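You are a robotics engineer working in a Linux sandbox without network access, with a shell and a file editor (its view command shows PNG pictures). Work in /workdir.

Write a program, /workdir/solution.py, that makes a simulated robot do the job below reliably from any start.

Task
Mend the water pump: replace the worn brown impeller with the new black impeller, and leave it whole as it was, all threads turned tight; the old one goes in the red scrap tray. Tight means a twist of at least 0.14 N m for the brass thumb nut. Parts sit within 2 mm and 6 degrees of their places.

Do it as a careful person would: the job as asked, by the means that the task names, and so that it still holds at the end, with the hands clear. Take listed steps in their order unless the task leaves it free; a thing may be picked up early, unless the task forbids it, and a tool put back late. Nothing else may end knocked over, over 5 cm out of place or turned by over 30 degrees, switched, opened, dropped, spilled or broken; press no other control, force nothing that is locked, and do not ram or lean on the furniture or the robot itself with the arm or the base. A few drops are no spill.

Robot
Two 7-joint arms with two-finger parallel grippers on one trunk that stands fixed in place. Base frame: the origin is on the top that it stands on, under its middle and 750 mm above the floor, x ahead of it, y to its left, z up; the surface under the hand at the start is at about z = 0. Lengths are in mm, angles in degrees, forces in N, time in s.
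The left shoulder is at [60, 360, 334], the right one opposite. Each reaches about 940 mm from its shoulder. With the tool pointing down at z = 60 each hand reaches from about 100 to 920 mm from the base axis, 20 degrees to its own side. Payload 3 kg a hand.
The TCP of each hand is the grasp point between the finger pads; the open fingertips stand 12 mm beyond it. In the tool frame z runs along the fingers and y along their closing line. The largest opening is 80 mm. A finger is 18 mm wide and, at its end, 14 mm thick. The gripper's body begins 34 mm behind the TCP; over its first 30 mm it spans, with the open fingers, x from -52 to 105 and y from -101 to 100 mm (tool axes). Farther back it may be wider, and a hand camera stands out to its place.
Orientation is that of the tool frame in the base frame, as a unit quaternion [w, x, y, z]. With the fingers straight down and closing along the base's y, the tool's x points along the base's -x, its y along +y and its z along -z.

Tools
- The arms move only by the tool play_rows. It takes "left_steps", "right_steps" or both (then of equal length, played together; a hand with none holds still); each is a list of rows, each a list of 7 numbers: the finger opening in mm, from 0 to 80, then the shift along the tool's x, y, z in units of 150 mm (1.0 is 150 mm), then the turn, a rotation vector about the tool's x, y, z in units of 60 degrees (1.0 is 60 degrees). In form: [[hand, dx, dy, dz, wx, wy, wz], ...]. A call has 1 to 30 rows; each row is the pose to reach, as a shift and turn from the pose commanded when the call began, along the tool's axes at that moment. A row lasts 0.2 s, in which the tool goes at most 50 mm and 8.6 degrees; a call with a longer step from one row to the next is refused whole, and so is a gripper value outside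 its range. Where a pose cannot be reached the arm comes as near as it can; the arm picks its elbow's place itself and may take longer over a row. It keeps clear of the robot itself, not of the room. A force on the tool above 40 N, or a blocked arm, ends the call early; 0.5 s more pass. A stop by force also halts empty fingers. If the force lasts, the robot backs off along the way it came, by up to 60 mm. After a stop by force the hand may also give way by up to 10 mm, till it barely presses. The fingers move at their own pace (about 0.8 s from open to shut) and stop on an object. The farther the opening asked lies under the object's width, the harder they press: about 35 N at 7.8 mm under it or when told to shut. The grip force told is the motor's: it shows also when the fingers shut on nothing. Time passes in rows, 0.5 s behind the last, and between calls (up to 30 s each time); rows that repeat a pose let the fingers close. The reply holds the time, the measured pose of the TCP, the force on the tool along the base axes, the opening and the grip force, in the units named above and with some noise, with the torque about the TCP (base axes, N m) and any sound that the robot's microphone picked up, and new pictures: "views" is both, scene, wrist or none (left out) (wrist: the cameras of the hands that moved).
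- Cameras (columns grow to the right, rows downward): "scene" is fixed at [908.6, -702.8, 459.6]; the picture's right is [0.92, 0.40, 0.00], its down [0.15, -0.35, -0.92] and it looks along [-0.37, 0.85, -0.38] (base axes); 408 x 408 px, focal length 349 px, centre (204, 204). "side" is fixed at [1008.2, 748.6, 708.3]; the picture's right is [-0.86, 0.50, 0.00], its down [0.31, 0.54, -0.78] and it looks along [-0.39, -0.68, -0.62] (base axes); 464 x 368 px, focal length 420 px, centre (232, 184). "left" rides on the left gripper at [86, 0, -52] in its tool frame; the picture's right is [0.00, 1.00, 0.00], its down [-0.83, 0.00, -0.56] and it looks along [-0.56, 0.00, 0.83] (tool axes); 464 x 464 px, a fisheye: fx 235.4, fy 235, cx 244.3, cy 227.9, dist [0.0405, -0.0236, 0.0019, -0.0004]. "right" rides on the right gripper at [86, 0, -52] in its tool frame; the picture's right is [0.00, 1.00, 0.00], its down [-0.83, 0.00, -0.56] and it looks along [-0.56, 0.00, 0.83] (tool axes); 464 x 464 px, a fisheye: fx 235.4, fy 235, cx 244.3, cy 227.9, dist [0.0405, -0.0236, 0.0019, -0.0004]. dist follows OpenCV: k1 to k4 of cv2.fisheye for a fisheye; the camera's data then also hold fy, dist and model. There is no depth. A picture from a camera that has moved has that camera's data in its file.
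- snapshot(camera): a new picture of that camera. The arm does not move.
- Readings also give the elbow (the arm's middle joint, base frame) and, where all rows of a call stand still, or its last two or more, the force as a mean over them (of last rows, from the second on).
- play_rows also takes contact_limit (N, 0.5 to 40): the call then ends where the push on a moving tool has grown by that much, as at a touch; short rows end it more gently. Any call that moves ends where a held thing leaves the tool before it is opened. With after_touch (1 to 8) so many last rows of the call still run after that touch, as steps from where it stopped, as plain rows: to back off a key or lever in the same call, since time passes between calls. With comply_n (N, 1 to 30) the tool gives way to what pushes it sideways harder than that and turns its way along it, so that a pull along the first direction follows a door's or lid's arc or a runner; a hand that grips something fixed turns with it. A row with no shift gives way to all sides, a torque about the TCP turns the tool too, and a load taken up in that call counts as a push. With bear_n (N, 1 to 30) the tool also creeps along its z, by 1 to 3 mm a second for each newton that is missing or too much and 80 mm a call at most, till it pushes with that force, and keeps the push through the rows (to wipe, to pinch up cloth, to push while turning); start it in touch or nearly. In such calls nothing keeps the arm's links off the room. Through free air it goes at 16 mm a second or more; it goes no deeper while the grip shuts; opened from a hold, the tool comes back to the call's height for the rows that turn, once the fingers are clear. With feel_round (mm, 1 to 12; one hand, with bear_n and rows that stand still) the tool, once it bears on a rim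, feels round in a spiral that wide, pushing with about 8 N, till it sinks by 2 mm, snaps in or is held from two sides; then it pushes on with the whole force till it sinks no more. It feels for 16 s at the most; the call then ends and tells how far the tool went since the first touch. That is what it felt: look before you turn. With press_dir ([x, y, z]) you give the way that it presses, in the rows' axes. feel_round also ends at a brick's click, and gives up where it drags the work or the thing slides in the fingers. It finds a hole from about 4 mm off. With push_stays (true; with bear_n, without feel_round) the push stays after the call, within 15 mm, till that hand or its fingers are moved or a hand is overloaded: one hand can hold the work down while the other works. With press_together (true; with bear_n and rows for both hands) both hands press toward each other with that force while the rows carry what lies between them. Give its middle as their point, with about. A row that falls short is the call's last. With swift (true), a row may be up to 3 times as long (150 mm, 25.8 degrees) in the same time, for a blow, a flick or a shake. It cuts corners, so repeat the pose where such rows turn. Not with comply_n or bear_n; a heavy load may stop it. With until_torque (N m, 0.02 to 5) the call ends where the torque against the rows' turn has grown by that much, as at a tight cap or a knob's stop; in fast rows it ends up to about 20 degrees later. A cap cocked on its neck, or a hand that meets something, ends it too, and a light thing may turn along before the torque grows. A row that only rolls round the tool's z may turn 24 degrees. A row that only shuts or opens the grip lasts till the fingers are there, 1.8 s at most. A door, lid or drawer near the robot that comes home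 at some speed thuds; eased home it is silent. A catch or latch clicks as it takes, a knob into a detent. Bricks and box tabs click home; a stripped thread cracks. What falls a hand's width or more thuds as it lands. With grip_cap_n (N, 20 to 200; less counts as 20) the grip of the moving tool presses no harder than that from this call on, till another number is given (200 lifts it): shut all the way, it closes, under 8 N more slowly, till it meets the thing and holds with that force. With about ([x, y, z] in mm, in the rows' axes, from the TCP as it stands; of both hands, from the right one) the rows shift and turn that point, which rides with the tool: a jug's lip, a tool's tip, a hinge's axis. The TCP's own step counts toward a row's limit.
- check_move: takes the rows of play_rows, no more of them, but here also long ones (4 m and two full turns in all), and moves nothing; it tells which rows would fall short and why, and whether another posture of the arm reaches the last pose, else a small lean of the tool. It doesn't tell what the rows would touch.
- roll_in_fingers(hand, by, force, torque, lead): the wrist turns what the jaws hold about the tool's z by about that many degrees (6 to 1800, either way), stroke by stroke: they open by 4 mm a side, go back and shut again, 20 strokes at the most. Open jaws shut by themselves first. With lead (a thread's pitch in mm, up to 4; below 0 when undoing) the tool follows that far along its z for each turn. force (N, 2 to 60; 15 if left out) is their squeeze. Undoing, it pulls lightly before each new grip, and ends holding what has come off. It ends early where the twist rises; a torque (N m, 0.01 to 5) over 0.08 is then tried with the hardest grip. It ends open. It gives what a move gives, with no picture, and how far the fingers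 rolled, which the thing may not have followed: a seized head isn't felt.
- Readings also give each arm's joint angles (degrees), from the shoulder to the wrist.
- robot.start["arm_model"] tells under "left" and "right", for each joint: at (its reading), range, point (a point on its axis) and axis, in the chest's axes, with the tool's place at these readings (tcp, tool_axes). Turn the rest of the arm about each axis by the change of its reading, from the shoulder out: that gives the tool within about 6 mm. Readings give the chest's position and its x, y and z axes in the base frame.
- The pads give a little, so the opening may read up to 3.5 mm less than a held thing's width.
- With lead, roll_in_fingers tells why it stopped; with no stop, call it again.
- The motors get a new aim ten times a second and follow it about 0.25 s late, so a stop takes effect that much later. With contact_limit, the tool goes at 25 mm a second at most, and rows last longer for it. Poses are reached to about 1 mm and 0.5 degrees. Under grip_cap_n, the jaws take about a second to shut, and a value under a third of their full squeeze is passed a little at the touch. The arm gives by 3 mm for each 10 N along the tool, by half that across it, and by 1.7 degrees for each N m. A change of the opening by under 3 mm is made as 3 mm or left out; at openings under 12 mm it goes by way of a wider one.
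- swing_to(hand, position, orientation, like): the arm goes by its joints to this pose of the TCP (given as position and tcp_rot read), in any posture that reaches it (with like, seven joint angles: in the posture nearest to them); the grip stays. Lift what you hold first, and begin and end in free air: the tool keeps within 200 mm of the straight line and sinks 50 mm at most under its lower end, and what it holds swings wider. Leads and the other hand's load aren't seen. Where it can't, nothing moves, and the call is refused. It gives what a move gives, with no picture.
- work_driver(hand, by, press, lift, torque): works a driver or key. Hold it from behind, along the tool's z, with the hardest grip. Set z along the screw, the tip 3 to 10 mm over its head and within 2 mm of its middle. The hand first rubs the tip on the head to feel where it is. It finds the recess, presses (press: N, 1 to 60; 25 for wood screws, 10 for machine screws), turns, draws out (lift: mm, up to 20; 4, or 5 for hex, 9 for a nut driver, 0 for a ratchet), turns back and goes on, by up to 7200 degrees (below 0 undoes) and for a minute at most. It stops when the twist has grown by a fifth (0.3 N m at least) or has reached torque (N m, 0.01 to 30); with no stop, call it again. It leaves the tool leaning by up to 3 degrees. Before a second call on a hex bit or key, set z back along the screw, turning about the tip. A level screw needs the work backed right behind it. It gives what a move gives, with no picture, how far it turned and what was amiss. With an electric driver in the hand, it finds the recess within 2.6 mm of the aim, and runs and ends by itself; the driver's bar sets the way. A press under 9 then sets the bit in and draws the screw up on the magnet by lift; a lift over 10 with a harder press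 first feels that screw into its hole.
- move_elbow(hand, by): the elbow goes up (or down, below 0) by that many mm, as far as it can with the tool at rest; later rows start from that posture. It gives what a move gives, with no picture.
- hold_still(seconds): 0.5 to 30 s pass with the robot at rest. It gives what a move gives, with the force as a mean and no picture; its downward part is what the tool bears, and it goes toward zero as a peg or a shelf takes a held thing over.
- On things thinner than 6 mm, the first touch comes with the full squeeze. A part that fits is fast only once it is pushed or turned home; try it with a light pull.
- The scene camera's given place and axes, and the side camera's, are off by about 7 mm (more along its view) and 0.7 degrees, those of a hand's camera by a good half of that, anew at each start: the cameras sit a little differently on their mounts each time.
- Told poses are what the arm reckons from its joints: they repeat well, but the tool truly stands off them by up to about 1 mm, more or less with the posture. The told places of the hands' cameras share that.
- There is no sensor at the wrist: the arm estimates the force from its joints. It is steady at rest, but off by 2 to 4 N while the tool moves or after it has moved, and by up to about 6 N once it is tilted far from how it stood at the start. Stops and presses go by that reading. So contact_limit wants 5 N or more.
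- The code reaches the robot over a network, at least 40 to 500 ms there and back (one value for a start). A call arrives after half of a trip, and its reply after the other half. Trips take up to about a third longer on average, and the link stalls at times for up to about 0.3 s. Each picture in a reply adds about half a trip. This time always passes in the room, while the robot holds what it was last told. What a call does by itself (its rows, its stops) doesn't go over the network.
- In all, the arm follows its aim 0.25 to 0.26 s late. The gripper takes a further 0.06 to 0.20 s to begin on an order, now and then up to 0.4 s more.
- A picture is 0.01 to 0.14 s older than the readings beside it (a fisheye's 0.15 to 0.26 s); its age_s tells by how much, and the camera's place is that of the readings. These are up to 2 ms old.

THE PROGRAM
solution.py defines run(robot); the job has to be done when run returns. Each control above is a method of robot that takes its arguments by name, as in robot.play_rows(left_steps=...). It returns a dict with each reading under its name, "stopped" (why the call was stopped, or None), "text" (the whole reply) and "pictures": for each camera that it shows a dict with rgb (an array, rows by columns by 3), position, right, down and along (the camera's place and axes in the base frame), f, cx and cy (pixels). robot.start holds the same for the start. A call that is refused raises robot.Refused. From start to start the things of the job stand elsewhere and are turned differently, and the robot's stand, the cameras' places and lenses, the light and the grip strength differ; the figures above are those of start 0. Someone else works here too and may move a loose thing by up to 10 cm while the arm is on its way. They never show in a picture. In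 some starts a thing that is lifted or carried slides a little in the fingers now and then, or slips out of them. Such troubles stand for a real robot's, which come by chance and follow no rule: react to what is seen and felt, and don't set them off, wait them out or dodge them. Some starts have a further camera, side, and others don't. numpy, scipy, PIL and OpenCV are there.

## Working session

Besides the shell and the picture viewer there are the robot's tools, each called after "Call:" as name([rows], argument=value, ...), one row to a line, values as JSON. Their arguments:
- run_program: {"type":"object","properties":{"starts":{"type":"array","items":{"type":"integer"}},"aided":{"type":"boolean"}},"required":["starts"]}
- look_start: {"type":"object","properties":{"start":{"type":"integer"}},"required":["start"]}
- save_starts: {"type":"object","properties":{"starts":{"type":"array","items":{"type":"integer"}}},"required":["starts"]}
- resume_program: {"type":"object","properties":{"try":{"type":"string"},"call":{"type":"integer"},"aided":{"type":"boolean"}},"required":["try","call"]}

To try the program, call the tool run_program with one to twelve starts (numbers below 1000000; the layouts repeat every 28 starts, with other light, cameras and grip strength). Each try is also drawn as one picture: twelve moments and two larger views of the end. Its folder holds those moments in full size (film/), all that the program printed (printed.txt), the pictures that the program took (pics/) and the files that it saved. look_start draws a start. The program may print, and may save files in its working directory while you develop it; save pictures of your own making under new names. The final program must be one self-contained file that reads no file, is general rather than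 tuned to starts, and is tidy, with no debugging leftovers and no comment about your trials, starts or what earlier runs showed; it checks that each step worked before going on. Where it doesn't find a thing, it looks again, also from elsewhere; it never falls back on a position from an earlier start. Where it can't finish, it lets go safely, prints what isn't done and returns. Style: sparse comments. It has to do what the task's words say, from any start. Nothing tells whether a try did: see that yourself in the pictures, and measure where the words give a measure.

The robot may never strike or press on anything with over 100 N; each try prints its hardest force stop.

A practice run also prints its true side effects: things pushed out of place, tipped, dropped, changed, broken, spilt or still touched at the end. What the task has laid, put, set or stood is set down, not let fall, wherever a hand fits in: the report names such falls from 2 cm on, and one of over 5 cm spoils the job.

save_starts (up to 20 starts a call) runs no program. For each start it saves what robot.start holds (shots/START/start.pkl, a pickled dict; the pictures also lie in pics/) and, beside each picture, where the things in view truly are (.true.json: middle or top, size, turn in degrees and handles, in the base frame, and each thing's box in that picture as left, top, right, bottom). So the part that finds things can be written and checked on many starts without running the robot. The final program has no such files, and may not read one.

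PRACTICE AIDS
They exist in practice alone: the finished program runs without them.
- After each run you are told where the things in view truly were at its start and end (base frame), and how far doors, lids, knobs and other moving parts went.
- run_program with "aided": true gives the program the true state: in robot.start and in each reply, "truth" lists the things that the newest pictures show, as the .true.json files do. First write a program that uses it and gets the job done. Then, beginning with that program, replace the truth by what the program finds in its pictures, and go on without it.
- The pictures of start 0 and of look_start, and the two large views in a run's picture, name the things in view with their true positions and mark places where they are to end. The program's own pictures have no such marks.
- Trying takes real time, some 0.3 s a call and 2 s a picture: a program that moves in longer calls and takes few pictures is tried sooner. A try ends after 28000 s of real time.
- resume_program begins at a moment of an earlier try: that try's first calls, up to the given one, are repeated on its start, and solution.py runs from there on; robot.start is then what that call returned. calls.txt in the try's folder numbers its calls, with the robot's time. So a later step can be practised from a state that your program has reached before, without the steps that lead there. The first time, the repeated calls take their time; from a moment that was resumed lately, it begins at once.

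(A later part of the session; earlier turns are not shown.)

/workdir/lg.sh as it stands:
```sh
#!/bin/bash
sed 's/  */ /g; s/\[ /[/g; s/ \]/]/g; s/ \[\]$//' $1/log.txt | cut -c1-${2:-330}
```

```bash
cd /workdir; cat src/e_job.py
```

```text
# ---------------------------------------------------------------- the job

SLANT = 45.0  # the tilt at which the palm passes beside the shaft
TILTS = (0, 15, -15, 30, -30, 52)
NUT_HOLD, THREAD_START, SWING, TIGHT = 72.0, 55.5, 17.0, 0.22
SURE = {'cup': 0.33, 'housing': 0.45}
STATIONS = [(x, y) for y in (-130, -380, 120, 370) for x in (460, 620)]


def sure(name, fit):
    return fit.score > SURE.get(name, 0.4)


def righting(axis):
    """The tilt that stands a held part, its axis given in tool axes, most nearly upright, and the lean that is left."""
    need = wrap(np.degrees(np.arctan2(axis[0], -axis[2])), 11)
    tilt = np.clip(need, min(TILTS), max(TILTS))
    return tilt, abs(need - tilt)


class Job:
    def __init__(self, robot):
        self.left, self.right = Arm(robot, 'left'), Arm(robot, 'right')
        self.pump, self.board, self.tray = Thing('pump'), Thing('board'), Thing('tray')
        self.nuts = [self.part('nut', stud, (x, -95)) for stud, x in zip(STUDS, (90, 40, -10, -60))]
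        self.ring, self.housing, self.cup, self.worn, self.new = (self.part(name, (0, 0), spot) for name, spot in (
            ('ring', (60, -45)), ('housing', (-50, -15)), ('cup', (45, 38)),
            ('worn impeller', (-40, 88)), ('new impeller', (-40, 88))))
        self.things = []

    @staticmethod
    def part(name, home, spot):
        """Home and phase are its place and yaw on the pump, spot its place on the board, line the way it is gripped."""
        part = Thing(name)
        part.home, part.phase, part.spot, part.line = home, 0.0, np.array(spot, float), 90.0
        part.tight = part.laid = False
        return part

    def others(self, part=None):
        return [t for t in self.things if t is not part and t not in (self.left.load, self.right.load)]

    def home(self, part):
        return self.pump.local(*part.home)

    # ------------------------------------------------------------ getting about

    def travel(self, arm, goal, opening=None):
        """Goes to the goal, rising on the way as far as the things in between demand."""
        self.park(self.left if arm is self.right else self.right)
        return self.fly(arm, goal, arm.opening if opening is None else opening)

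    def fly(self, arm, goal, opening):
        path = np.linspace(arm.aim, goal, 2 * arm.count(goal, 125 if arm.load else 170) + 1)
        points = np.vstack([hand_points(max(opening, arm.width)), arm.load_points()])
        need = maximum_filter1d([lowest(self.others(), pose, points, 14) + 12 for pose in path], 5)
        index = np.arange(len(path))
        path[:, 2] = np.max(np.maximum(need, path[:, 2]) - 17 * abs(index[:, None] - index), axis=1)
        if path[0, 2] > arm.aim[2] + 1 and not arm.move(path[0], speed=125):
            return False
        return arm.follow(path[2::2], opening, free=True)

    def park(self, arm):
        if not arm.parked:
            self.fly(arm, pose_at((480, 560 * arm.sign), 340), 80)
            arm.parked = True

    # ------------------------------------------------------------ finding

    def views(self, arm, poses):
        views = []
        for pose in poses:
            self.travel(arm, pose, None if arm.load else 80)
            views.append(arm.look())
        return views

    def circle(self, arm, xy, rounds):
        """Views from several sides: each round is the yaw, the tilt, how far past xy the TCP stands, and its height."""
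        yaws = [arm.mid_yaw(xy) - arm.sign * turn for turn, *_ in rounds]
        return self.views(arm, [pose_at(xy + past * unit(yaw), z, yaw, tilt) for yaw, (_, tilt, past, z) in zip(yaws, rounds)])

    def pump_views(self, arm):
        return self.circle(arm, self.pump.xy, [(-120, 30, 10, 200), (0, 10, 50, 160), (110, 10, 50, 160)])

    def survey(self, arm, name, stations):
        """Looks from high above, station by station, till the thing shows."""
        for y in stations:
            views = self.views(arm, [pose_at((540, y), 300, 0, 15)])
            fit = match(views, name, at((530, y), 0), np.eye(3), 220, 90)
            if max(scores(views, name, fit.centre[None], fit.turn[None], slack)[0] for slack in (0, 6)) > 0.55:
                return fit
        raise Stuck('found no ' + name)

    def set_up(self):
        """Finds the things and calibrates both cameras on the closed pump."""
        for arm in (self.left, self.right):
            for attempt in range(3):
                if not self.things or attempt:
                    self.pump.adopt(self.survey(arm, 'pump', (40, 220, -140)))
                    self.assume_closed()
                views = self.pump_views(arm)
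                if calibrate(arm, views, self.pump):
                    break
            else:
                raise Stuck('the pump does not look as expected')
            if arm is self.left:
                self.tray.adopt(self.survey(arm, 'tray', (380, 220, 540)))
        fit = either_way(views, Fit(0, self.pump.centre + UP * (SEAT + self.housing.half), self.pump.turn))
        if fit.turn[:, 0] @ self.pump.turn[:, 0] < 0:
            self.pump.turn = self.pump.turn * [-1, -1, 1]
        self.assume_closed()
        small = Thing('small board')
        for thing in (self.board, small):
            thing.adopt(self.survey(self.right, thing.name, (-320, -160, -480)))
        self.things += [self.board, small, self.tray]
        self.new.centre = small.centre
        self.search(self.right, self.new)

    def assume_closed(self):
        self.things = [self.pump, self.ring, self.housing, self.cup, self.worn] + self.nuts
        for part in self.things[1:]:
            self.seat(part, part.kind.seat, self.pump.yaw)

    def seat(self, part, z, yaw):
        part.centre, part.turn, part.mounted = at(self.home(part), z + part.half), rotation(UP * yaw), True

    def track_pump(self, arm, views):
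        """Brings the pump and the parts on it up to date; False if it had to be sought elsewhere."""
        pump, name = self.pump, 'pump' if self.housing.mounted else 'open pump'
        fit = match(views, name, pump.centre, pump.turn, 8, 4)
        there = sure(name, fit)
        if not there:
            fit = self.survey(arm, name, pump.xy[1] + np.array([0, -150, 150]))
        turn = rotation(UP * wrap(bearing(fit.turn[:, 0]) - pump.yaw, 0, 180))
        shift = fit.centre - turn @ pump.centre
        for thing in [pump] + [part for part in self.things if part.mounted]:
            thing.centre, thing.turn = turn @ thing.centre + shift, turn @ thing.turn
        return there

    def hidden_by_cup(self, views):
        """Steel hardly shows on steel, so a seated cup is known by the impeller that it hides."""
        inner = self.new if self.new.mounted else self.worn
        return not sure(inner.name, match(views, inner.name, inner.centre, inner.turn, 3, 30))

    def confirm(self, arm, part, within=12):
        """Takes one look to see that the part is where it should be, and searches for it if it isn't."""
        views = [arm.look()]
        if part.mounted and not self.track_pump(arm, views):
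            return False
        swing = {0: 10 * (part.lean > 5), 60: 30, 360: 10}[part.kind.period]
        fit = match(views, part.name, part.centre, part.turn, 8, swing)
        if part is self.cup and part.mounted:
            there = self.hidden_by_cup(views)
        else:
            there = sure(part.name, fit) and distance(fit.centre, part.xy) < (min(within, 4) if part.mounted else within)
        if not there:
            self.search(arm, part)
        elif part.mounted:
            part.turn = fit.turn
        else:
            part.adopt(fit)
        return there

    def on_pump(self, arm, part):
        """Whether the part is on its stud or on the shaft, at whatever height."""
        views = self.pump_views(arm)
        while not self.track_pump(arm, views):
            views = self.pump_views(arm)
        span, seat = (4 if part.name == 'nut' else 35), part.kind.seat
        middle = at(self.home(part), seat + part.half)
        turn, swing = (self.pump.turn, 4) if part is self.housing else (np.eye(3), part.kind.period / 2)
        fit = max((match(views, part.name, middle + UP * rise, turn, 2, swing, rise + 1) for rise in (0, span)),
                  key=lambda fit: fit.score)
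        if part is self.housing:
            fit = either_way(views, fit)
        z = fit.centre[2] - part.half
        if fit.score > 0.45 and distance(fit.centre, middle) < 3 and z > seat - 3:
            self.seat(part, seat if z < seat + 2.5 else z, bearing(fit.turn[:, 0]))
        elif part is self.cup and self.hidden_by_cup(views):
            self.seat(part, seat, self.pump.yaw)
        return part.mounted

    def search(self, arm, part):
        """Finds a part wherever and however it lies: on the pump, near its last place, or elsewhere on the bench."""
        part.mounted = part.laid = False
        self.things = self.others(part)
        found = (distance(part.xy, self.home(part)) < 90 and self.on_pump(arm, part)) or \
            any(self.comb(arm, part, np.array(xy)) for xy in [part.xy] + STATIONS)
        if not found:
            raise Stuck('found no ' + part.name)
        self.things.append(part)

    def comb(self, arm, part, xy):
        """Spots the part from above xy, then makes sure of it from close by."""
        if arm is self.right and xy[1] > 300:
            arm = self.left
        xy = np.clip(xy, (420, -520), (650, 520))
        high = self.views(arm, [pose_at(xy + [50, side], 210, 0, 34) for side in (-40, 40)])
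        ruled_out = [t.points() for t in self.things if t.name == part.name]
        for candidate in range(3):
            fit = self.hunt(high, part, xy, 170, ruled_out)
            if fit.score < 0.3:
                break
            close = self.circle(arm, fit.centre[:2], [(turn, 0, -10, fit.centre[2] + 75) for turn in (-110, -10, 90)])
            better = self.hunt(close, part, fit.centre[:2], 15, ruled_out)
            if sure(part.name, better):
                part.adopt(better)
                return True
            ruled_out.append(fit.centre + part.hull @ fit.turn.T)
        return False

    def hunt(self, views, part, xy, reach, ruled_out):
        for view in views:
            for points in ruled_out:
                view.hide(points)
        return hunt(views, part, self.things, xy, reach)

    # ------------------------------------------------------------ taking and putting

    def grasp(self, arm, part, tilts, wish=None):
        """The best pose to grip the part in, or None. A part for the shaft is gripped at a slant, across the pump."""
        slanted, period = tilts == [SLANT], part.kind.period
        lines = np.arange(0, 360, 60 if period == 60 else 5)
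        if part.mounted:
            lines = [line for line in lines if abs(wrap(part.yaw + line - self.pump.yaw - 90, 0, 180)) <= (30 if period == 60 else 2.5)]
        elif part is self.housing:
            lines = [part.line] if slanted else [line for line in lines if abs(unit(line)[0]) < 0.6]
        if wish is None:
            wish = arm.outward(part.xy) + 10 if part.mounted else -60.0 * (arm is self.left)
        axis = part.turn[:, 2]
        aim = part.centre + (axis * (part.kind.hold - part.half) if part.lean < 50 else UP * 3)
        things, hand, options = self.others(part), hand_points(part.kind.opening), []
        for line in lines:
            closing = part.turn[:, :2] @ unit(line)
            yaw, roll = wrap(bearing(closing) - 90, arm.mid_yaw(part.xy)), bearing([np.hypot(*closing[:2]), closing[2]])
            for tilt in tilts * int(abs(roll) < 22):
                pose = pose_at(aim[:2] + 2 * slanted * unit(yaw), aim[2], yaw, tilt, roll)
                excess = max(0, lowest(things, pose, hand, 1.5) + 0.5 - aim[2]) * (not part.mounted)
                if excess < (3 if slanted else 9):
                    cost = 6 * excess + righting(axis @ attitude(pose))[1] + abs(roll) / 2 + abs(tilt) / 10 + abs(yaw - wish) / 30
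                    options.append((cost, raised(pose, excess)))
        options.sort(key=lambda option: option[0])
        return next((pose for _, pose in options[:4] + options[4::8] if arm.reaches([raised(pose, 100), pose])), None)

    def take(self, arm, part, tilts):
        """Grips the part after a look from just above it; None if there is no way to, False if it has to be tried anew."""
        hover = self.grasp(arm, part, tilts)
        if hover is None:
            return None
        self.travel(arm, raised(hover, 45), part.kind.opening)
        pose = self.grasp(arm, part, tilts, hover[3]) if self.confirm(arm, part) else None
        if pose is None or distance(pose, arm.pos) > 15 or np.abs(pose - arm.aim)[3:].max() > 35:
            return False
        arm.move(np.r_[pose[:2], arm.aim[2], pose[3:]])
        arm.move(raised(pose, 28))
        arm.ease(pose)
        if arm.pos[2] < pose[2] + 4:
            arm.grip(part.kind.grip)
            if arm.holds(part):
                if part.mounted:
                    part.line = pose[3] + 90 - part.yaw
                    part.approach = pose[3] - self.pump.yaw
                self.lift(arm, part, SHAFT_TOP + 8 if part.mounted else part.z + 20)
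                return True
            arm.grip(part.kind.opening)
        arm.rise(45)
        self.search(arm, part)
        return False

    def lift(self, arm, part, z):
        arm.seize(part)
        arm.offset[1] = 0
        part.mounted = part.laid = part.tight = False
        arm.move(raised(arm.aim, z - part.z), speed=60, free=False)

    def spot(self, arm, part):
        """A pose that sets the held part down on the board, as upright as can be and with room to take it again."""
        tilt = righting(arm.twist[:, 2])[0]
        line = attitude(pose_at((0, 0), 0, 0, tilt)) @ arm.twist[:, :2] @ unit(part.line)
        wish = 90 - bearing(line) if part is self.housing else 0
        shifts = box(range(-120, 121, 8), range(-120, 121, 8), [0])[:, :2]
        shifts = part.spot + shifts[np.argsort(np.hypot(*shifts.T))]
        things, hand = self.others(), hand_points(part.kind.opening)
        for yaw in wrap(wish + np.array([0, 60, -60, 120, 180]), arm.mid_yaw(self.board.xy)):
            for xy in self.board.xy + shifts:
                pose = raised(arm.bringing(xy, BOARD_TOP, yaw, tilt), -1)
                rim = pose[:2] + (arm.load_points() @ attitude(pose).T)[:, :2]
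                if not self.board.covers(rim, 0) or skyline(things, rim, 10).max() > BOARD_TOP:
                    continue
                pose[2] = max(pose[2], lowest([self.board], pose, hand, 3) + 0.5)
                if lowest(things, pose, hand, 4) < pose[2]:
                    if arm.reaches([raised(pose, 100), pose]):
                        return pose
                    break
        raise Stuck('no room for the ' + part.name)

    def put(self, arm, part, pose, floor):
        """Sets the held part down; False, still holding it, where something is in the way."""
        self.travel(arm, raised(pose, 36))
        arm.move(raised(pose, 36))
        arm.ease(pose)
        if np.linalg.norm(arm.pos - pose[:3]) > 9:
            arm.rise(40)
            return False
        arm.release()
        part.settle(floor)
        arm.rise(48)
        part.laid = True
        self.confirm(arm, part)
        return True

    def lay_down(self, arm, part):
        for attempt in range(3):
            pose = self.spot(arm, part)
            if self.put(arm, part, pose, BOARD_TOP):
                return
            self.things.append(Thing('cup', part.xy, BOARD_TOP))  # stands in for whatever was in the way
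        raise Stuck('no room for the ' + part.name)

    def lay_out(self, part):
        """Moves a part, from wherever it is, to the board."""
        arm = self.right
        if part.name == 'nut' and part.mounted:
            held = self.unscrew(part)
        else:
            held = self.take(arm, part, [SLANT] if part.mounted else list(TILTS))
        if held:
            self.lay_down(arm, part)
        elif held is None:
            self.search(arm, part)

    def on_board(self, part):
        return not part.mounted and part.lean < 3 and abs(part.z - BOARD_TOP) < 2 and self.board.covers(part.xy, part.kind.radius)

    def until(self, done, step, part, what):
        """Repeats a step till it has worked; a part that slips is searched for first."""
        for attempt in range(8):
            if done(part):
                return
            try:
                step(part)
            except Slipped as slip:
                arm, lost = slip.args
                arm.grip(lost.kind.opening)
                arm.rise(60)
                self.search(arm, lost)
        if not done(part):
            raise Stuck('could not %s the %s' % (what, part.name))

    # ------------------------------------------------------------ the nuts

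    def nut_yaw(self, nut):
        """The middle of a span of yaws that keeps the hand off the shaft and the outlet, and the yaw to spin at."""
        outward, corner = bearing(self.home(nut) - self.pump.xy), bearing(nut.home)
        middle = self.right.mid_yaw(self.home(nut))
        options = [(wrap(outward + far + side * 37, middle), side, far)
                   for far in (0, 180) for side in ([np.sign(corner)] if abs(corner) < 90 else [1, -1])]
        yaw, side, _ = min(options, key=lambda o: 10 * max(0, abs(o[0] - middle) - 130) + o[2] / 2 + abs(o[0] - 45) / 10)
        return yaw, yaw - 5 * side

    def straddle(self, nut):
        """Lowers the open fingers round a nut on its stud."""
        arm, yaw = self.right, self.nut_yaw(nut)[1]
        self.travel(arm, pose_at(nut.xy, 125, yaw), 32)
        if not self.confirm(arm, nut):
            return False
        arm.move(pose_at(nut.xy, 90, yaw))
        arm.ease(pose_at(nut.xy, NUT_HOLD, yaw))
        if arm.pos[2] > NUT_HOLD + 4:
            arm.rise(45)
            return False
        return True

    def spin(self, nut, sense):
        """Spins a loose nut by stroking it with both open fingers; sense 1 undoes."""
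        arm, middle = self.right, pose_at(nut.xy, NUT_HOLD, self.nut_yaw(nut)[1])
        arm.move(middle, 27, free=False)
        loop = [(-10, -2.8), (10, -2.8), (10, 2.8), (-10, 2.8)]
        arm.play([(middle + np.r_[attitude(middle) @ [x, y * sense, 0], 0, 0, 0], 24) for x, y in [(-10, 0)] + loop * 7 + [(0, 0)]])

    def stroke(self, nut, z, rise):
        """Grips the nut at height z and undoes it by one swing of the wrist, rising as it goes."""
        arm, yaw = self.right, self.nut_yaw(nut)[0]
        start, end = pose_at(nut.xy, z, yaw - SWING), pose_at(nut.xy, z + rise, yaw + SWING)
        back = [(pose, 27) for pose in np.linspace(arm.aim, start, 6)[1:]]
        turn = [(pose, 0) for pose in np.linspace(start, end, 6)]
        arm.play(back + back[-1:] + turn + turn[-1:] * 3)

    def unscrew(self, nut):
        arm = self.right
        if not self.straddle(nut):
            return False
        for attempt in range(7):
            if attempt % 3 == 0 and nut.z < THREAD_START - 3:
                for _ in range(2):
                    self.stroke(nut, NUT_HOLD, 0)
                    arm.grip(27)
            for _ in range(4 if attempt == 0 and nut.z < THREAD_START - 3 else 1):
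                self.spin(nut, 1)
            self.stroke(nut, THREAD_START + 20, 4)
            if arm.holds(nut) and arm.pos[2] > THREAD_START + 22.5:
                nut.centre = arm.pos - UP * 10
                self.lift(arm, nut, STUD_TOP + 16)
                return True
            arm.move(raised(arm.aim, -4), free=False)
            arm.grip(27)
        arm.rise(50)
        return False

    def wring(self, nut):
        """Tightens by one swing of the wrist, in short steps, and returns the highest twist felt on the way."""
        arm, yaw = self.right, self.nut_yaw(nut)[0]
        arm.move(pose_at(nut.xy, NUT_HOLD, yaw + SWING), 27, hold=2, free=False)
        rest, twists = arm.torque[2], []
        arm.grip(0)
        for step in np.linspace(yaw + SWING, yaw - SWING, 6)[1:]:
            arm.move(pose_at(nut.xy, NUT_HOLD, step), free=False)
            twists.append(arm.torque[2] - rest)
        arm.grip(27)
        return max(twists)

    def tighten(self, nut):
        if not self.straddle(nut):
            return
        firm = 0
        for stroke in range(16):
            for _ in range(4 if stroke == 0 else stroke % 4 == 0 and not firm):
                self.spin(nut, -1)
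            firm += self.wring(nut) > TIGHT
            if firm == 2:
                break
        self.right.move(pose_at(nut.xy, 125, self.nut_yaw(nut)[1]), 32)
        self.seat(nut, FLANGE_TOP, 0)
        nut.tight = firm == 2
        self.confirm(self.right, nut, 2.5)

    # ------------------------------------------------------------ scrapping and fitting

    def scrapped(self, part):
        return part.laid and self.tray.covers(part.xy, 10)

    def scrap(self, part):
        arm = self.left
        held = None if part.mounted else self.take(arm, part, [0])
        if held is None and self.tray.covers(part.xy, 10):
            part.laid = True
        elif held is None:
            self.lay_out(part)
        elif held:
            view = self.views(arm, [pose_at(self.tray.xy, 100)])
            fit = match(view, 'tray', self.tray.centre, self.tray.turn, 120, 20)
            self.tray.adopt(fit if sure('tray', fit) else self.survey(arm, 'tray', (380, 220, 540)))
            if not self.put(arm, part, raised(arm.bringing(self.tray.xy, TRAY_FLOOR, 0, 0), -1), TRAY_FLOOR):
                raise Stuck('the tray is blocked')

    def misturn(self, part):
        period = part.kind.period
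        return wrap(part.yaw - self.pump.yaw - part.phase, 0, period) if period else 0.0

    def fitted(self, part):
        return part.mounted and part.z < part.kind.seat + 2 and abs(self.misturn(part)) < 5 and (part.tight or part.name != 'nut')

    def fit(self, part):
        """One step toward having the part on the pump."""
        nut = part.name == 'nut'
        if nut and part.mounted and not part.tight:
            return self.tighten(part)
        ready = not part.mounted and part.lean < 3 and (nut or self.on_board(part))
        held = self.take(self.right, part, [0] if nut else [SLANT]) if ready else None
        if held is None:
            self.lay_out(part)
        elif held and not self.mount(part):
            self.lay_down(self.right, part)

    def mount(self, part):
        """Threads the held part onto its stud or the shaft; False, still holding it, if it won't go."""
        arm, nut = self.right, part.name == 'nut'
        top, rest, tilt = (STUD_TOP + 28, THREAD_START, 0) if nut else (SHAFT_TOP + 13, part.kind.seat, SLANT)
        yaw = self.nut_yaw(part)[1] if nut else self.pump.yaw + part.approach
        yaw = wrap(yaw, arm.mid_yaw(self.pump.xy))
        for attempt in range(3):
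            self.travel(arm, arm.bringing(self.home(part), top, yaw, tilt))
            view = arm.look()
            if not nut:
                fit = match([view], part.name, part.centre, part.turn, 4, 8 * bool(part.kind.period), 4)
                if sure(part.name, fit):
                    part.centre, part.turn = at(fit.centre, part.centre[2]), fit.turn
                    arm.seize(part)
            view.hide(part.points())
            if part is not self.housing and not self.track_pump(arm, [view]):
                continue
            yaw = arm.aim[3] - np.clip(self.misturn(part), -10, 10)
            arm.move(arm.bringing(self.home(part), STUD_TOP + 8 if nut else top - 3, yaw, tilt), speed=60, hold=1)
            if self.thread(arm, arm.bringing(self.home(part), rest, yaw, tilt)):
                arm.release()
                self.seat(part, rest, part.yaw)
                if not nut:
                    arm.rise(45, 80)
                    self.confirm(arm, part)
                return True
            arm.move(raised(arm.aim, top - part.z), speed=60, free=False)
        return False

    @staticmethod
    def thread(arm, goal):
        """Lowers the held part to the goal, feeling for the hole wherever it catches; it may sit a little low in the fingers."""
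        for attempt in range(4):
            arm.ease(raised(arm.aim, goal[2] - 2 - arm.aim[2]), 10)
            if arm.pos[2] > goal[2] + 2.5:
                arm.feel()
            if arm.pos[2] < goal[2] + 6.5:
                return True
        return False

    def inspect(self):
        """Names the parts that three views of the pump don't show on their seats."""
        views = self.pump_views(self.right)
        self.track_pump(self.right, views)
        faults = []
        for part in [self.housing, self.ring] + self.nuts:
            fit = match(views, part.name, part.centre, part.turn, 3, 0, 4)
            if not sure(part.name, fit) or np.linalg.norm(fit.centre - part.centre) > 2.5:
                faults.append(part)
        return faults

    def work(self):
        self.set_up()
        for part in self.nuts + [self.ring, self.housing, self.cup]:
            self.until(self.on_board, self.lay_out, part, 'take off')
        self.travel(self.right, pose_at(self.pump.xy, 150, wrap(self.pump.yaw + self.cup.approach, self.right.mid_yaw(self.pump.xy)), SLANT))
        self.confirm(self.right, self.worn)
        self.new.phase = self.worn.yaw - self.pump.yaw
        self.until(self.on_board, self.lay_out, self.worn, 'take off')
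        self.new.approach = self.worn.approach
        self.until(self.scrapped, self.scrap, self.worn, 'scrap')
        for part in [self.new, self.cup, self.housing, self.ring] + [self.nuts[i] for i in (3, 1, 2, 0)]:
            self.until(self.fitted, self.fit, part, 'fit')
        for part in self.inspect():
            self.search(self.right, part)
            self.until(self.fitted, self.fit, part, 'fit')

    def withdraw(self):
        """Sets down whatever is still held, and takes both hands away."""
        for arm in (self.right, self.left):
            part, arm.load = arm.load, None
            if part:
                arm.ease(raised(arm.aim, -part.z), 8)
                arm.grip(part.kind.opening)
            elif arm.opening < 27:
                arm.grip(34)
            self.park(arm)


def run(robot):
    job = Job(robot)
    try:
        job.work()
    except (Stuck, robot.Refused) as trouble:
        print('The pump is not mended:', trouble)
    job.withdraw()
```

```bash
cd /workdir; cat src/c_see.py src/z_debug.py mk.sh
```

```text
# ---------------------------------------------------------------- seeing

def outline(radius, half=(0, 0), centre=(0, 0), count=24):
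    """Places and outward normals along a circle or a rounded rectangle."""
    if any(half):
        spread = np.linspace(-1, 1, count // 4)
        rows = [(s * (half[0] + radius), t * half[1], s, 0) for s in (-1, 1) for t in spread] + \
               [(t * half[0], s * (half[1] + radius), 0, s) for s in (-1, 1) for t in spread]
    else:
        rows = [(*(radius * unit(a)), *unit(a)) for a in np.arange(count) * 360 / count]
    return [(np.add(row[:2], centre), at(row[2:], 0)) for row in rows]


def hole(radius, centre=(0, 0), count=8):
    return [(xy, -normal) for xy, normal in outline(radius, centre=centre, count=count)]


def vanes(bend):
    rows = []
    for angle in range(0, 360, 60):
        rows += [(12.3 * unit(angle + 30), at(unit(angle + 30), 0)), (23.2 * unit(angle + bend), at(unit(angle + bend), 0))]
        rows += [(r * unit(angle + bend * r / 23) + 1.9 * unit(angle + side), at(unit(angle + side), 0))
                 for r in (16.5, 20.5) for side in (-90, 90)]
    return rows


# An edge is (point, normal of its face, way out of that face, normal of a second face). It shows while its own face
# is turned to the camera and the second one is not. An edge without a second face is a marking.

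def marks(line, z, side=1):
    return [(at(xy, z), side * UP, normal, 0 * UP) for xy, normal in line]


def rim(line, z, side):
    return [edge for xy, normal in line for edge in
            ((at(xy, z), side * UP, normal, normal), (at(xy, z), normal, side * UP, side * UP))]


def flanks(radius, heights):
    return [(at(radius * unit(a), z), at(unit(a - s * 10), 0), at(unit(a + s * 90), 0), at(unit(a + s * 10), 0))
            for a in range(0, 360, 20) for s in (-1, 1) for z in heights]


def prism(line, low, high):
    return rim(line, high, 1) + rim(line, low, -1) + marks(line[::2], high) + marks(line[::2], low, -1)


def impeller(bend, bore):
    line = vanes(bend) + hole(bore, count=12)
    return marks(line, 22) + marks(line, 0, -1) + prism(line[1:36:6], 0, 22) + flanks(21.5, (4, 11, 18))


WASHERS = [edge for c in BOLTS for edge in marks(outline(9, centre=c, count=8), 13)]
FLANGE = outline(11, (50, 40), count=32)
EDGES = {name: np.array(edges).transpose(1, 0, 2) for name, edges in {
    'washer': marks(outline(9), 13),
    'open pump': marks(FLANGE, SEAT) + WASHERS + marks(outline(6, count=8), SHAFT_TOP),
    'pump': marks(FLANGE, FLANGE_TOP) + WASHERS + marks(outline(6, count=8), SHAFT_TOP),
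    'nut': prism(outline(10.3, count=16), 9, 20) + flanks(10.3, (12, 17)) + marks(hole(3.3), 20) +
           marks(hole(3.3) + outline(7.3, count=8), 0, -1) + rim(outline(7.3, count=12), 0, -1) + flanks(7.3, (2, 6)),
    'ring': prism(outline(16), 0, 10) + flanks(16, (2.5, 7.5)) + marks(hole(7.8), 10) + marks(hole(7.8), 0, -1),
    'cup': prism(outline(26.6), 0, 25) + flanks(26.6, (4, 12.5, 21)) + marks(hole(8, count=12), 25) + marks(hole(8, count=12), 24, -1),
    'housing': prism(FLANGE, 0, 7) + marks(outline(29.6, count=16) + hole(7.8) + hole(6, (43, 0), 12) + outline(8.5, centre=(43, 0), count=8), 34) +
               marks([row for c in STUDS for row in hole(3.2, c, 4)], 7) + marks(hole(27, count=16), 0, -1),
    'worn impeller': impeller(8, 7.8),
    'new impeller': impeller(0, 10),
    'board': marks(outline(6, (124, 114), count=40), BOARD_TOP),
    'small board': marks(outline(6, (54, 49), count=32), BOARD_TOP),
    'tray': marks(outline(3, (72, 57), count=32), 30),
}.items()}

# ranges of warmth (red over blue), greenness and lightness, as logarithms
TONES = np.array([[1, 0, -1], [-.5, 1, -.5], [1 / 3, 1 / 3, 1 / 3]], np.float32).T
STEEL, WOOD = [(-.15, .25), (-.04, .06), (3.9, 6)], [(.2, .6), (0, .1), (4.4, 6)]
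COLOURS = {'washer': STEEL, 'open pump': STEEL, 'pump': [(-.15, .4), (-.04, .09), (3.9, 6)], 'cup': STEEL,
           'nut': [(.55, 1.3), (.11, .35), (3.9, 6)], 'ring': [(-1.5, -.55), (-.3, .02), (3, 6)],
           'housing': [(.05, .35), (-.02, .09), (4.3, 6)], 'worn impeller': [(.25, .75), (-.12, .02), (3.5, 4.6)],
           'new impeller': [(-.15, .25), (-.06, .06), (2, 4.1)], 'board': WOOD, 'small board': WOOD,
           'tray': [(.5, 1.5), (-.8, -.2), (3, 6)]}
Fit = namedtuple('Fit', 'score centre turn')


def tones(picture):
    return cv2.GaussianBlur(np.log(picture['rgb'].astype(np.float32) + 15), (0, 0), 1.0)


def likeness(samples, name):
    colour = samples @ TONES
    return 1 / (1 + np.sum(((colour - np.clip(colour, *np.transpose(COLOURS[name]))) / [.2, .07, .4]) ** 2, 1))


class View:
    """A hand camera's picture, with the camera's colour cast and the error of its mount taken out."""

    def __init__(self, picture, arm):
        self.picture, self.tone = picture, tones(picture) - arm.cast
        self.place(arm.mount)
        rows, columns = np.indices(self.tone.shape[:2])
        self.tone[np.hypot(columns - picture['cx'], rows - picture['cy']) > 235] = np.nan
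        half = arm.width / 2
        hand = [box((-20, 23), (y, y + 20), (-34, -75)) for y in range(-100, 100, 20)]
        for s in (-1, 1):
            hand += [box((-9, 9), (s * half, s * (half + 14)), (12, -8)),
                     np.vstack([box((-10, 10), (s * (half + 4), s * (half + 16)), (-4,)),
                                box((-12, 12), (s * (half + 16), s * (half + 40)), (-34,))])]
        for piece in hand:
            self.hide(arm.pos + piece @ arm.rot.T)

    def place(self, mount):
        axes = np.array([self.picture[k] for k in ('right', 'down', 'along')], float).T
        self.origin, self.axes = self.picture['position'] + axes @ mount[:3], axes @ rotation(mount[3:])

    def project(self, points):
        x, y, z = np.moveaxis((points - self.origin) @ self.axes, -1, 0)
        off, p = np.hypot(x, y) + 1e-6, self.picture
        angle = np.arctan2(off, z)
        scale = angle * np.polyval(np.r_[p['dist'][3::-1], 1], np.minimum(angle * angle, 2)) / off
        return np.stack([p['cx'] - .5 + p['f'] * scale * x, p['cy'] - .5 + p['fy'] * scale * y], -1)

    def hide(self, points):
        cv2.fillConvexPoly(self.tone, cv2.convexHull(self.project(points).round().astype(np.int32)), (np.nan,) * 3)

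    def sample(self, points):
        pixels = np.resize(self.project(points).astype(np.float32), (len(points) // 500 + 1, 500, 2))
        return cv2.remap(self.tone, pixels, None, cv2.INTER_LINEAR, borderValue=(np.nan,) * 3).reshape(-1, 3)[:len(points)]

    def evidence(self, name, centres, turns, slack):
        """For each pose: how much of the shape's edges the picture shows, how much is in sight, and how much there is."""
        point, normal, out, second = EDGES[name]
        point = point - UP * (KINDS[name].height / 2 if name in KINDS else 0)
        eye = np.einsum('pi,pij->pj', self.origin - centres, turns)
        pose, edge = np.nonzero((eye @ normal.T > np.sum(point * normal, 1)) & (eye @ second.T <= np.sum(point * second, 1)))
        ray = eye[pose] - point[edge]
        reach = np.linalg.norm(ray, axis=1)
        across = np.cross(np.cross(normal, out)[edge], ray)
        length = np.linalg.norm(across, axis=1) + 1e-6
        across *= (np.maximum(slack, 1.3 * reach / self.picture['f']) / length)[:, None]
        middle, across = np.einsum('pij,kpj->kpi', turns[pose], [point[edge], across])
        inner, outer = (self.sample(centres[pose] + middle + s * across) for s in (-1, 1))
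        marking = ~second.any(1)[edge]
        shown = np.tanh(np.linalg.norm(inner - outer, axis=1) / 0.4) * likeness(inner, name)
        shown *= np.where(marking, 1, 1 - 0.4 * likeness(outer, name))
        weight = np.where(marking, np.sum(ray * normal[edge], 1), length) / reach
        return np.array([np.bincount(pose, w * weight, len(centres)) for w in (np.nan_to_num(shown), ~np.isnan(shown), 1)])


def scores(views, name, centres, turns, slack=0.0):
    shown, seen, whole = np.hstack([sum(view.evidence(name, centres[i:i + 2000], turns[i:i + 2000], slack) for view in views)
                                    for i in range(0, len(centres), 2000)])
    return shown / np.maximum(seen, 0.6 * whole + 1e-6)


def refine(views, name, centres, turns, shift, rise, tip, spin):
    """Breeds the best of these poses, scattering them less and less in place, height, lean and yaw."""
    size = np.hypot(*EDGES[name][0, :, :2].T).max()
    keep = int(np.clip(len(centres) // 200, 20, 120))
    for shrink in 0.8 ** np.arange(np.log(0.08 / shift) / np.log(0.8)):
        score = scores(views, name, centres, turns, min(shift * shrink, size / 4))
        best = np.argsort(-score)[:keep]
        fit = Fit(score[best[0]], centres[best[0]], turns[best[0]])
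        parents = np.tile(best, 16 if tip else 8)
        noise = RANDOM.normal(0, shrink, (len(parents), 6)) * [shift, shift, rise, tip, tip, spin]
        noise[:keep] = 0
        centres, turns = centres[parents] + noise[:, :3], rotation(noise[:, 3:]) @ turns[parents]
        keep = max(20, keep * 3 // 4)
    return fit


def match(views, name, centre, turn, reach, swing=0.0, rise=0.0, tip=0.0):
    """The best fit within reach of this centre, turned by up to swing."""
    size = np.hypot(*EDGES[name][0, :, :2].T).max()
    step = min(max(1.5, reach / 8), size / 4, 10)
    spin = min(swing, np.degrees(step / size))
    count = int(200 + 4 * (reach / step) ** 2 * (swing / spin if swing else 1))
    noise = RANDOM.uniform(-1, 1, (count, 6)) * [reach, reach, rise, tip, tip, swing]
    return refine(views, name, centre + noise[:, :3], rotation(noise[:, 3:]) @ turn, step, rise / 2, tip / 2, spin)


def either_way(views, fit):
    """Tells by its outlet which way round the housing lies."""
    fits = [match(views, 'housing', fit.centre, fit.turn * [s, s, 1], 2, 1) for s in (1, -1)]
    return max(fits, key=lambda fit: fit.score)


def hunt(views, part, things, xy, reach):
    """The best fit of a part that may lie any way up on the things within reach of xy."""
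    places = xy + RANDOM.uniform(-reach, reach, (20000, 2))
    floor = skyline(things, places, 0)
    probes = np.c_[places, floor + part.half][:, None] + [at(0.6 * part.kind.radius * unit(a), 0) for a in range(0, 360, 60)]
    colour = sum(np.nan_to_num(likeness(view.sample(probes.reshape(-1, 3)), part.name)).reshape(-1, 6).mean(1) for view in views)
    chance = np.where(places[:, 0] > 300, colour, 0) ** 4 + 1e-9
    step, count, fits = min(part.kind.radius / 4, 6), int(1500 + 30 * reach), []
    for lean, free in [(0, 0), (0, 1)] + [(90, 0), (180, 0), (90, 1)] * (part.name != 'housing'):
        picks = RANDOM.choice(len(places), count, p=chance / chance.sum())
        angles = RANDOM.uniform([0, lean - 45 * free, 0], [360, lean + 45 * free, 360], (count, 3))
        turns = Rot.from_euler('ZYZ', angles, degrees=True).as_matrix()
        centres = np.c_[places[picks], floor[picks] + np.max(-turns[:, 2] @ part.hull[::2].T, axis=1)]
        fit = refine(views, part.name, centres, turns, step, step * free, 12 * free, 15)
        fits.append(fit._replace(score=fit.score + (-0.06 if free else 0.06 * (lean == 90))))
    fit = max(fits, key=lambda fit: fit.score)
    return either_way(views, fit) if part.name == 'housing' else fit


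def calibrate(arm, views, pump):
    """Finds the error of the camera's mount from the nuts, the ring and the washers of the closed pump."""
    marks = [('nut', c, FLANGE_TOP + 10, 10) for c in STUDS] + [('ring', (0, 0), DOME_TOP + 5, 5)] + \
            [('washer', c, 0, 13) for c in BOLTS]
    found = []
    for view in views:
        whole = match([view], 'pump', pump.centre, pump.turn, 15, 5)
        for name, place, z, top in marks:
            fit = match([view], name, whole.centre + whole.turn @ at(place, z), np.eye(3), 4)
            if fit.score > 0.35:
                found.append((view, at(place, z + top), view.project(fit.centre + UP * top)))

    def misses(guess):
        turn = rotation(UP * (pump.yaw + guess[8]))
        for view in views:
            view.place(guess[:6])
        return np.concatenate([view.project(pump.centre + at(guess[6:8], 0) + turn @ point) - pixel
                               for view, point, pixel in found] + [guess[:3] / 20, guess[3:6] / 2])

    result = least_squares(misses, np.zeros(9), loss='soft_l1', f_scale=0.3)
    if len(found) < 18 or np.median(abs(result.fun)) > 0.8:
        return False
    misses(result.x)
    arm.mount = result.x[:6]
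    pump.centre, pump.turn = pump.centre + at(result.x[6:8], 0), rotation(UP * (pump.yaw + result.x[8]))
    return True


# ================================================================ development logging
import json, sys, traceback, builtins
np.set_printoptions(suppress=True, precision=1, linewidth=200)
_log, META, STATE = open('log.txt', 'w'), [], {'t': 0, 'truth': [], 'depth': 0}
TRUE = {'pump': 'water pump base', 'open pump': 'water pump base', 'nut': 'brass thumb nut', 'ring': 'blue slinger ring', 'housing': 'cream pump housing', 'cup': 'steel liner cup',
        'worn impeller': 'worn brown impeller', 'new impeller': 'black impeller', 'tray': 'red scrap tray', 'board': 'pump board', 'small board': 'new part board'}
def log(*a): builtins.print('%4.0f' % STATE['t'] + ' ' * STATE['depth'], *a, file=_log, flush=True)
def versus(name, centre, turn):
    c = [t for t in STATE['truth'] if t['name'] == TRUE.get(name)]
    if not c: return ''
    t = min(c, key=lambda t: distance(t['centre'], centre)); e = centre - t['centre']
    per = {'housing': 360, 'pump': 180, 'open pump': 180}.get(name, 60 if 'imp' in name else 0)
    return 'err %s' % (e if name in KINDS else e[:2]) + (' yaw %.1f' % wrap(bearing(turn[:, 0]) - t['yaw'] - 30 * (per == 60), 0, per) if per else '') + (' TILT %d' % t['tilt'] if t['tilt'] > 1 else '')
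class Spy:
    def __init__(s, robot): s.r, s.start, s.Refused = robot, robot.start, robot.Refused
    def snapshot(s, camera):
        o = s.r.snapshot(camera=camera); arm = sys._getframe(1).f_locals['self']; f, tag = sys._getframe(2), []
        while f and len(tag) < 4: tag.append(f.f_code.co_name); f = f.f_back
        STATE['truth'] = [t for t in o.get('truth', []) if 'centre' in t and t['name'] in TRUE.values()]
        META.append({'n': len(META) + 1, 'tag': ' '.join(tag), 'side': camera, 'pos': list(arm.pos), 'rot': arm.rot.tolist(), 'w': arm.width, 't': STATE['t'], 'mount': list(arm.mount), 'cast': (np.zeros(3) + arm.cast).tolist(),
                     'truth': [{k: t[k] for k in ('name', 'centre', 'yaw', 'tilt', 'foot_top_z')} for t in STATE['truth']]})
        json.dump(META, open('meta.json', 'w')); return o
    def check_move(s, **k):
        o = s.r.check_move(**k)
        if 'short' in o['text']: log('~ no reach')
        return o
    def play_rows(s, **k):
        o = s.r.play_rows(**k); STATE['t'] = o['t']; h = 'left' if 'left_steps' in k else 'right'; STATE['o'] = o
        notes = [l for l in o['text'].split('\n') if not l.startswith(('left_', 'right_', 'chest', 't:', 'right joints', 'left joints', 'stops so far'))]
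        if notes and 'as much as' not in o['text']: log('!', [n.split('; the commanded')[0][-90:] for n in notes], np.array(o[h + '_position']), np.array(o[h + '_force']))
        return o
def spy(owner, name, after=None, before=None):
    f = getattr(owner, name) if owner else globals()[name]; static = owner and isinstance(owner.__dict__[name], staticmethod)
    def g(*a, **k):
        if before: before(*a, **k); STATE['depth'] += 1
        try: r = f(*a, **k)
        finally: STATE['depth'] -= bool(before)
        if after: after(r, *a, **k)
        return r
    if owner: setattr(owner, name, staticmethod(g) if static else g)
    else: globals()[name] = g
lean_of = lambda t: np.degrees(np.arccos(np.clip(t[2, 2], -1, 1)))
spy(None, 'match', lambda r, v, name, c, *a: sys._getframe(2).f_code.co_name != 'calibrate' and log('. #%d' % len(META), name, '%.2f' % r.score, 'd', r.centre - c, versus(name, r.centre, r.turn)))
spy(None, 'hunt', lambda r, v, part, *a: log('. #%d hunt' % len(META), part.name, '%.2f' % r.score, r.centre, 'lean %.0f' % lean_of(r.turn), versus(part.name, r.centre, r.turn)))
spy(None, 'calibrate', lambda r, arm, v, p: log('calibrate', r, arm.mount, versus('pump', p.centre, p.turn)))
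for n in ('lay_out', 'fit', 'scrap'): spy(Job, n, before=lambda job, part, n=n: log(n.upper(), part.name))
spy(Job, 'search', lambda r, job, arm, part: log('found', part.name, part.centre, 'lean %.0f' % part.lean, 'mounted' * part.mounted), lambda job, arm, part: log('SEARCH', part.name))
spy(Job, 'wring', lambda r, *a: log('wring %.2f' % r))
spy(Job, 'stroke', lambda r, job, nut, z, rise: rise and log('pull', job.right.pos - at(nut.xy, z + rise), job.right.width))
spy(Job, 'inspect', lambda r, job: log('inspect', [p.name for p in r]))
spy(Job, 'grasp', lambda r, job, arm, part, tilts, wish=None: (r is None or wish is not None) and log('grasp', r))
spy(Arm, 'ease', lambda r, arm, goal, *a: (not r or arm.load) and log('ease', arm.pos - goal[:3], np.array(STATE['o'][arm.side + '_force']), *(['w', arm.width, arm.squeeze] if arm.load else [])))
spy(Arm, 'feel', lambda r, arm: log('felt', arm.pos, arm.width))
_run = run
def run(robot):
    try: _run(Spy(robot))
    except Exception: log(traceback.format_exc()); builtins.print(traceback.format_exc()[-200:])
    log('END')
#!/bin/bash
cd /workdir; cat src/[a-e]_*.py > tmp/clean.py
if [ "$1" = final ]; then cp tmp/clean.py solution.py; else cat tmp/clean.py src/z_debug.py "$@" > solution.py; fi
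python3 -c "import ast;ast.parse(open('solution.py').read())"
```

```bash
cd /workdir; ./lg.sh runs/019_start0 220 | grep -n -A22 "LAY_OUT worn" | head -50; ls runs/019_start0; tail -5 runs/019_start0/calls.txt | cut -c1-300; grep -n "check_move" runs/019_start0/calls.txt | tail -3 | cut -c1-400
```

```text
60: 559 LAY_OUT worn impeller
61- 562 . #33 open pump 0.85 d [0.1 -0.1 0.] err [0.5 0.1] yaw -0.2
62- 562 . #33 worn impeller 0.70 d [1. -1.4 0.] err [1.5 -1.2 -0.] yaw -0.2
63- 562 grasp [439. 137.5 59. 138.8 45. 0.]
64- 583 ease [-0.1 0.2 1.3] [1.3 0.8 -1.] w 46.8 35.0
65- 585 . #34 worn impeller 0.72 d [0. 0.2 0.] err [-0.5 0.3 0.] yaw 0.6
66- 585 SCRAP worn impeller
67- 585 ~ no reach
68- 585 ~ no reach
69- 585 ~ no reach
70- 585 ~ no reach
71- 585 ~ no reach
72- 585 grasp None
73: 585 LAY_OUT worn impeller
74- 591 . #35 worn impeller 0.77 d [-0.4 0.2 0.] err [-0.9 0.4 0.] yaw -0.8
75- 591 grasp [413.1 -111.6 26. -0.8 0. -0.]
76- 604 ease [-0.1 0.6 0.9] [-2.2 1.1 -0.1] w 37.8 10.1
77- 607 . #36 worn impeller 0.76 d [0.2 0.2 0.] err [-0.2 0.6 0.] yaw -0.6
78- 607 SCRAP worn impeller
79- 607 ~ no reach
80- 607 ~ no reach
81- 607 ~ no reach
82- 607 ~ no reach
83- 607 ~ no reach
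84- 607 grasp None
85: 607 LAY_OUT worn impeller
86- 612 . #37 worn impeller 0.76 d [-0.4 0. 0.] err [-0.7 0.6 0.] yaw 0.1
87- 612 grasp [405.3 -111.4 26. 1.1 0. -0.]
88- 625 ease [-0. 0.3 0.8] [0.2 -1.4 2.3] w 37.5 9.4
89- 628 . #38 worn impeller 0.76 d [0.1 0.1 0.] err [-0.3 0.3 0.] yaw -0.7
90- 628 SCRAP worn impeller
91- 628 ~ no reach
92- 628 ~ no reach
93- 628 ~ no reach
94- 628 ~ no reach
95- 628 ~ no reach
96- 628 grasp None
97: 628 LAY_OUT worn impeller
98- 633 . #39 worn impeller 0.76 d [-0.2 0.1 0.] err [-0.5 0.3 0.] yaw 0.2
99- 633 grasp [405.5 -111.7 26. 0.2 0. -0.]
100- 647 ease [-0.4 -0.3 1.] [0.9 1.8 1.4] w 36.9 9.5
101- 650 . #40 worn impeller 0.75 d [0.1 -0.1 0.] err [-0.7 0.5 0.] yaw -0.8
102- 650 SCRAP worn impeller
103- 650 ~ no reach
104- 650 ~ no reach
105- 650 ~ no reach
106- 650 ~ no reach
107- 650 ~ no reach
108- 650 grasp None
109: 650 LAY_OUT worn impeller
calls.txt
film
film.png
log.txt
meta.json
pics
printed.txt
solution.py
387 751.5 s play_rows
388 753.4 s play_rows
389 754.6 s play_rows
390 755.3 s snapshot
391 760.2 s play_rows
375:375 736.4 s check_move
378:378 739.1 s check_move
384:384 746.8 s check_move
```

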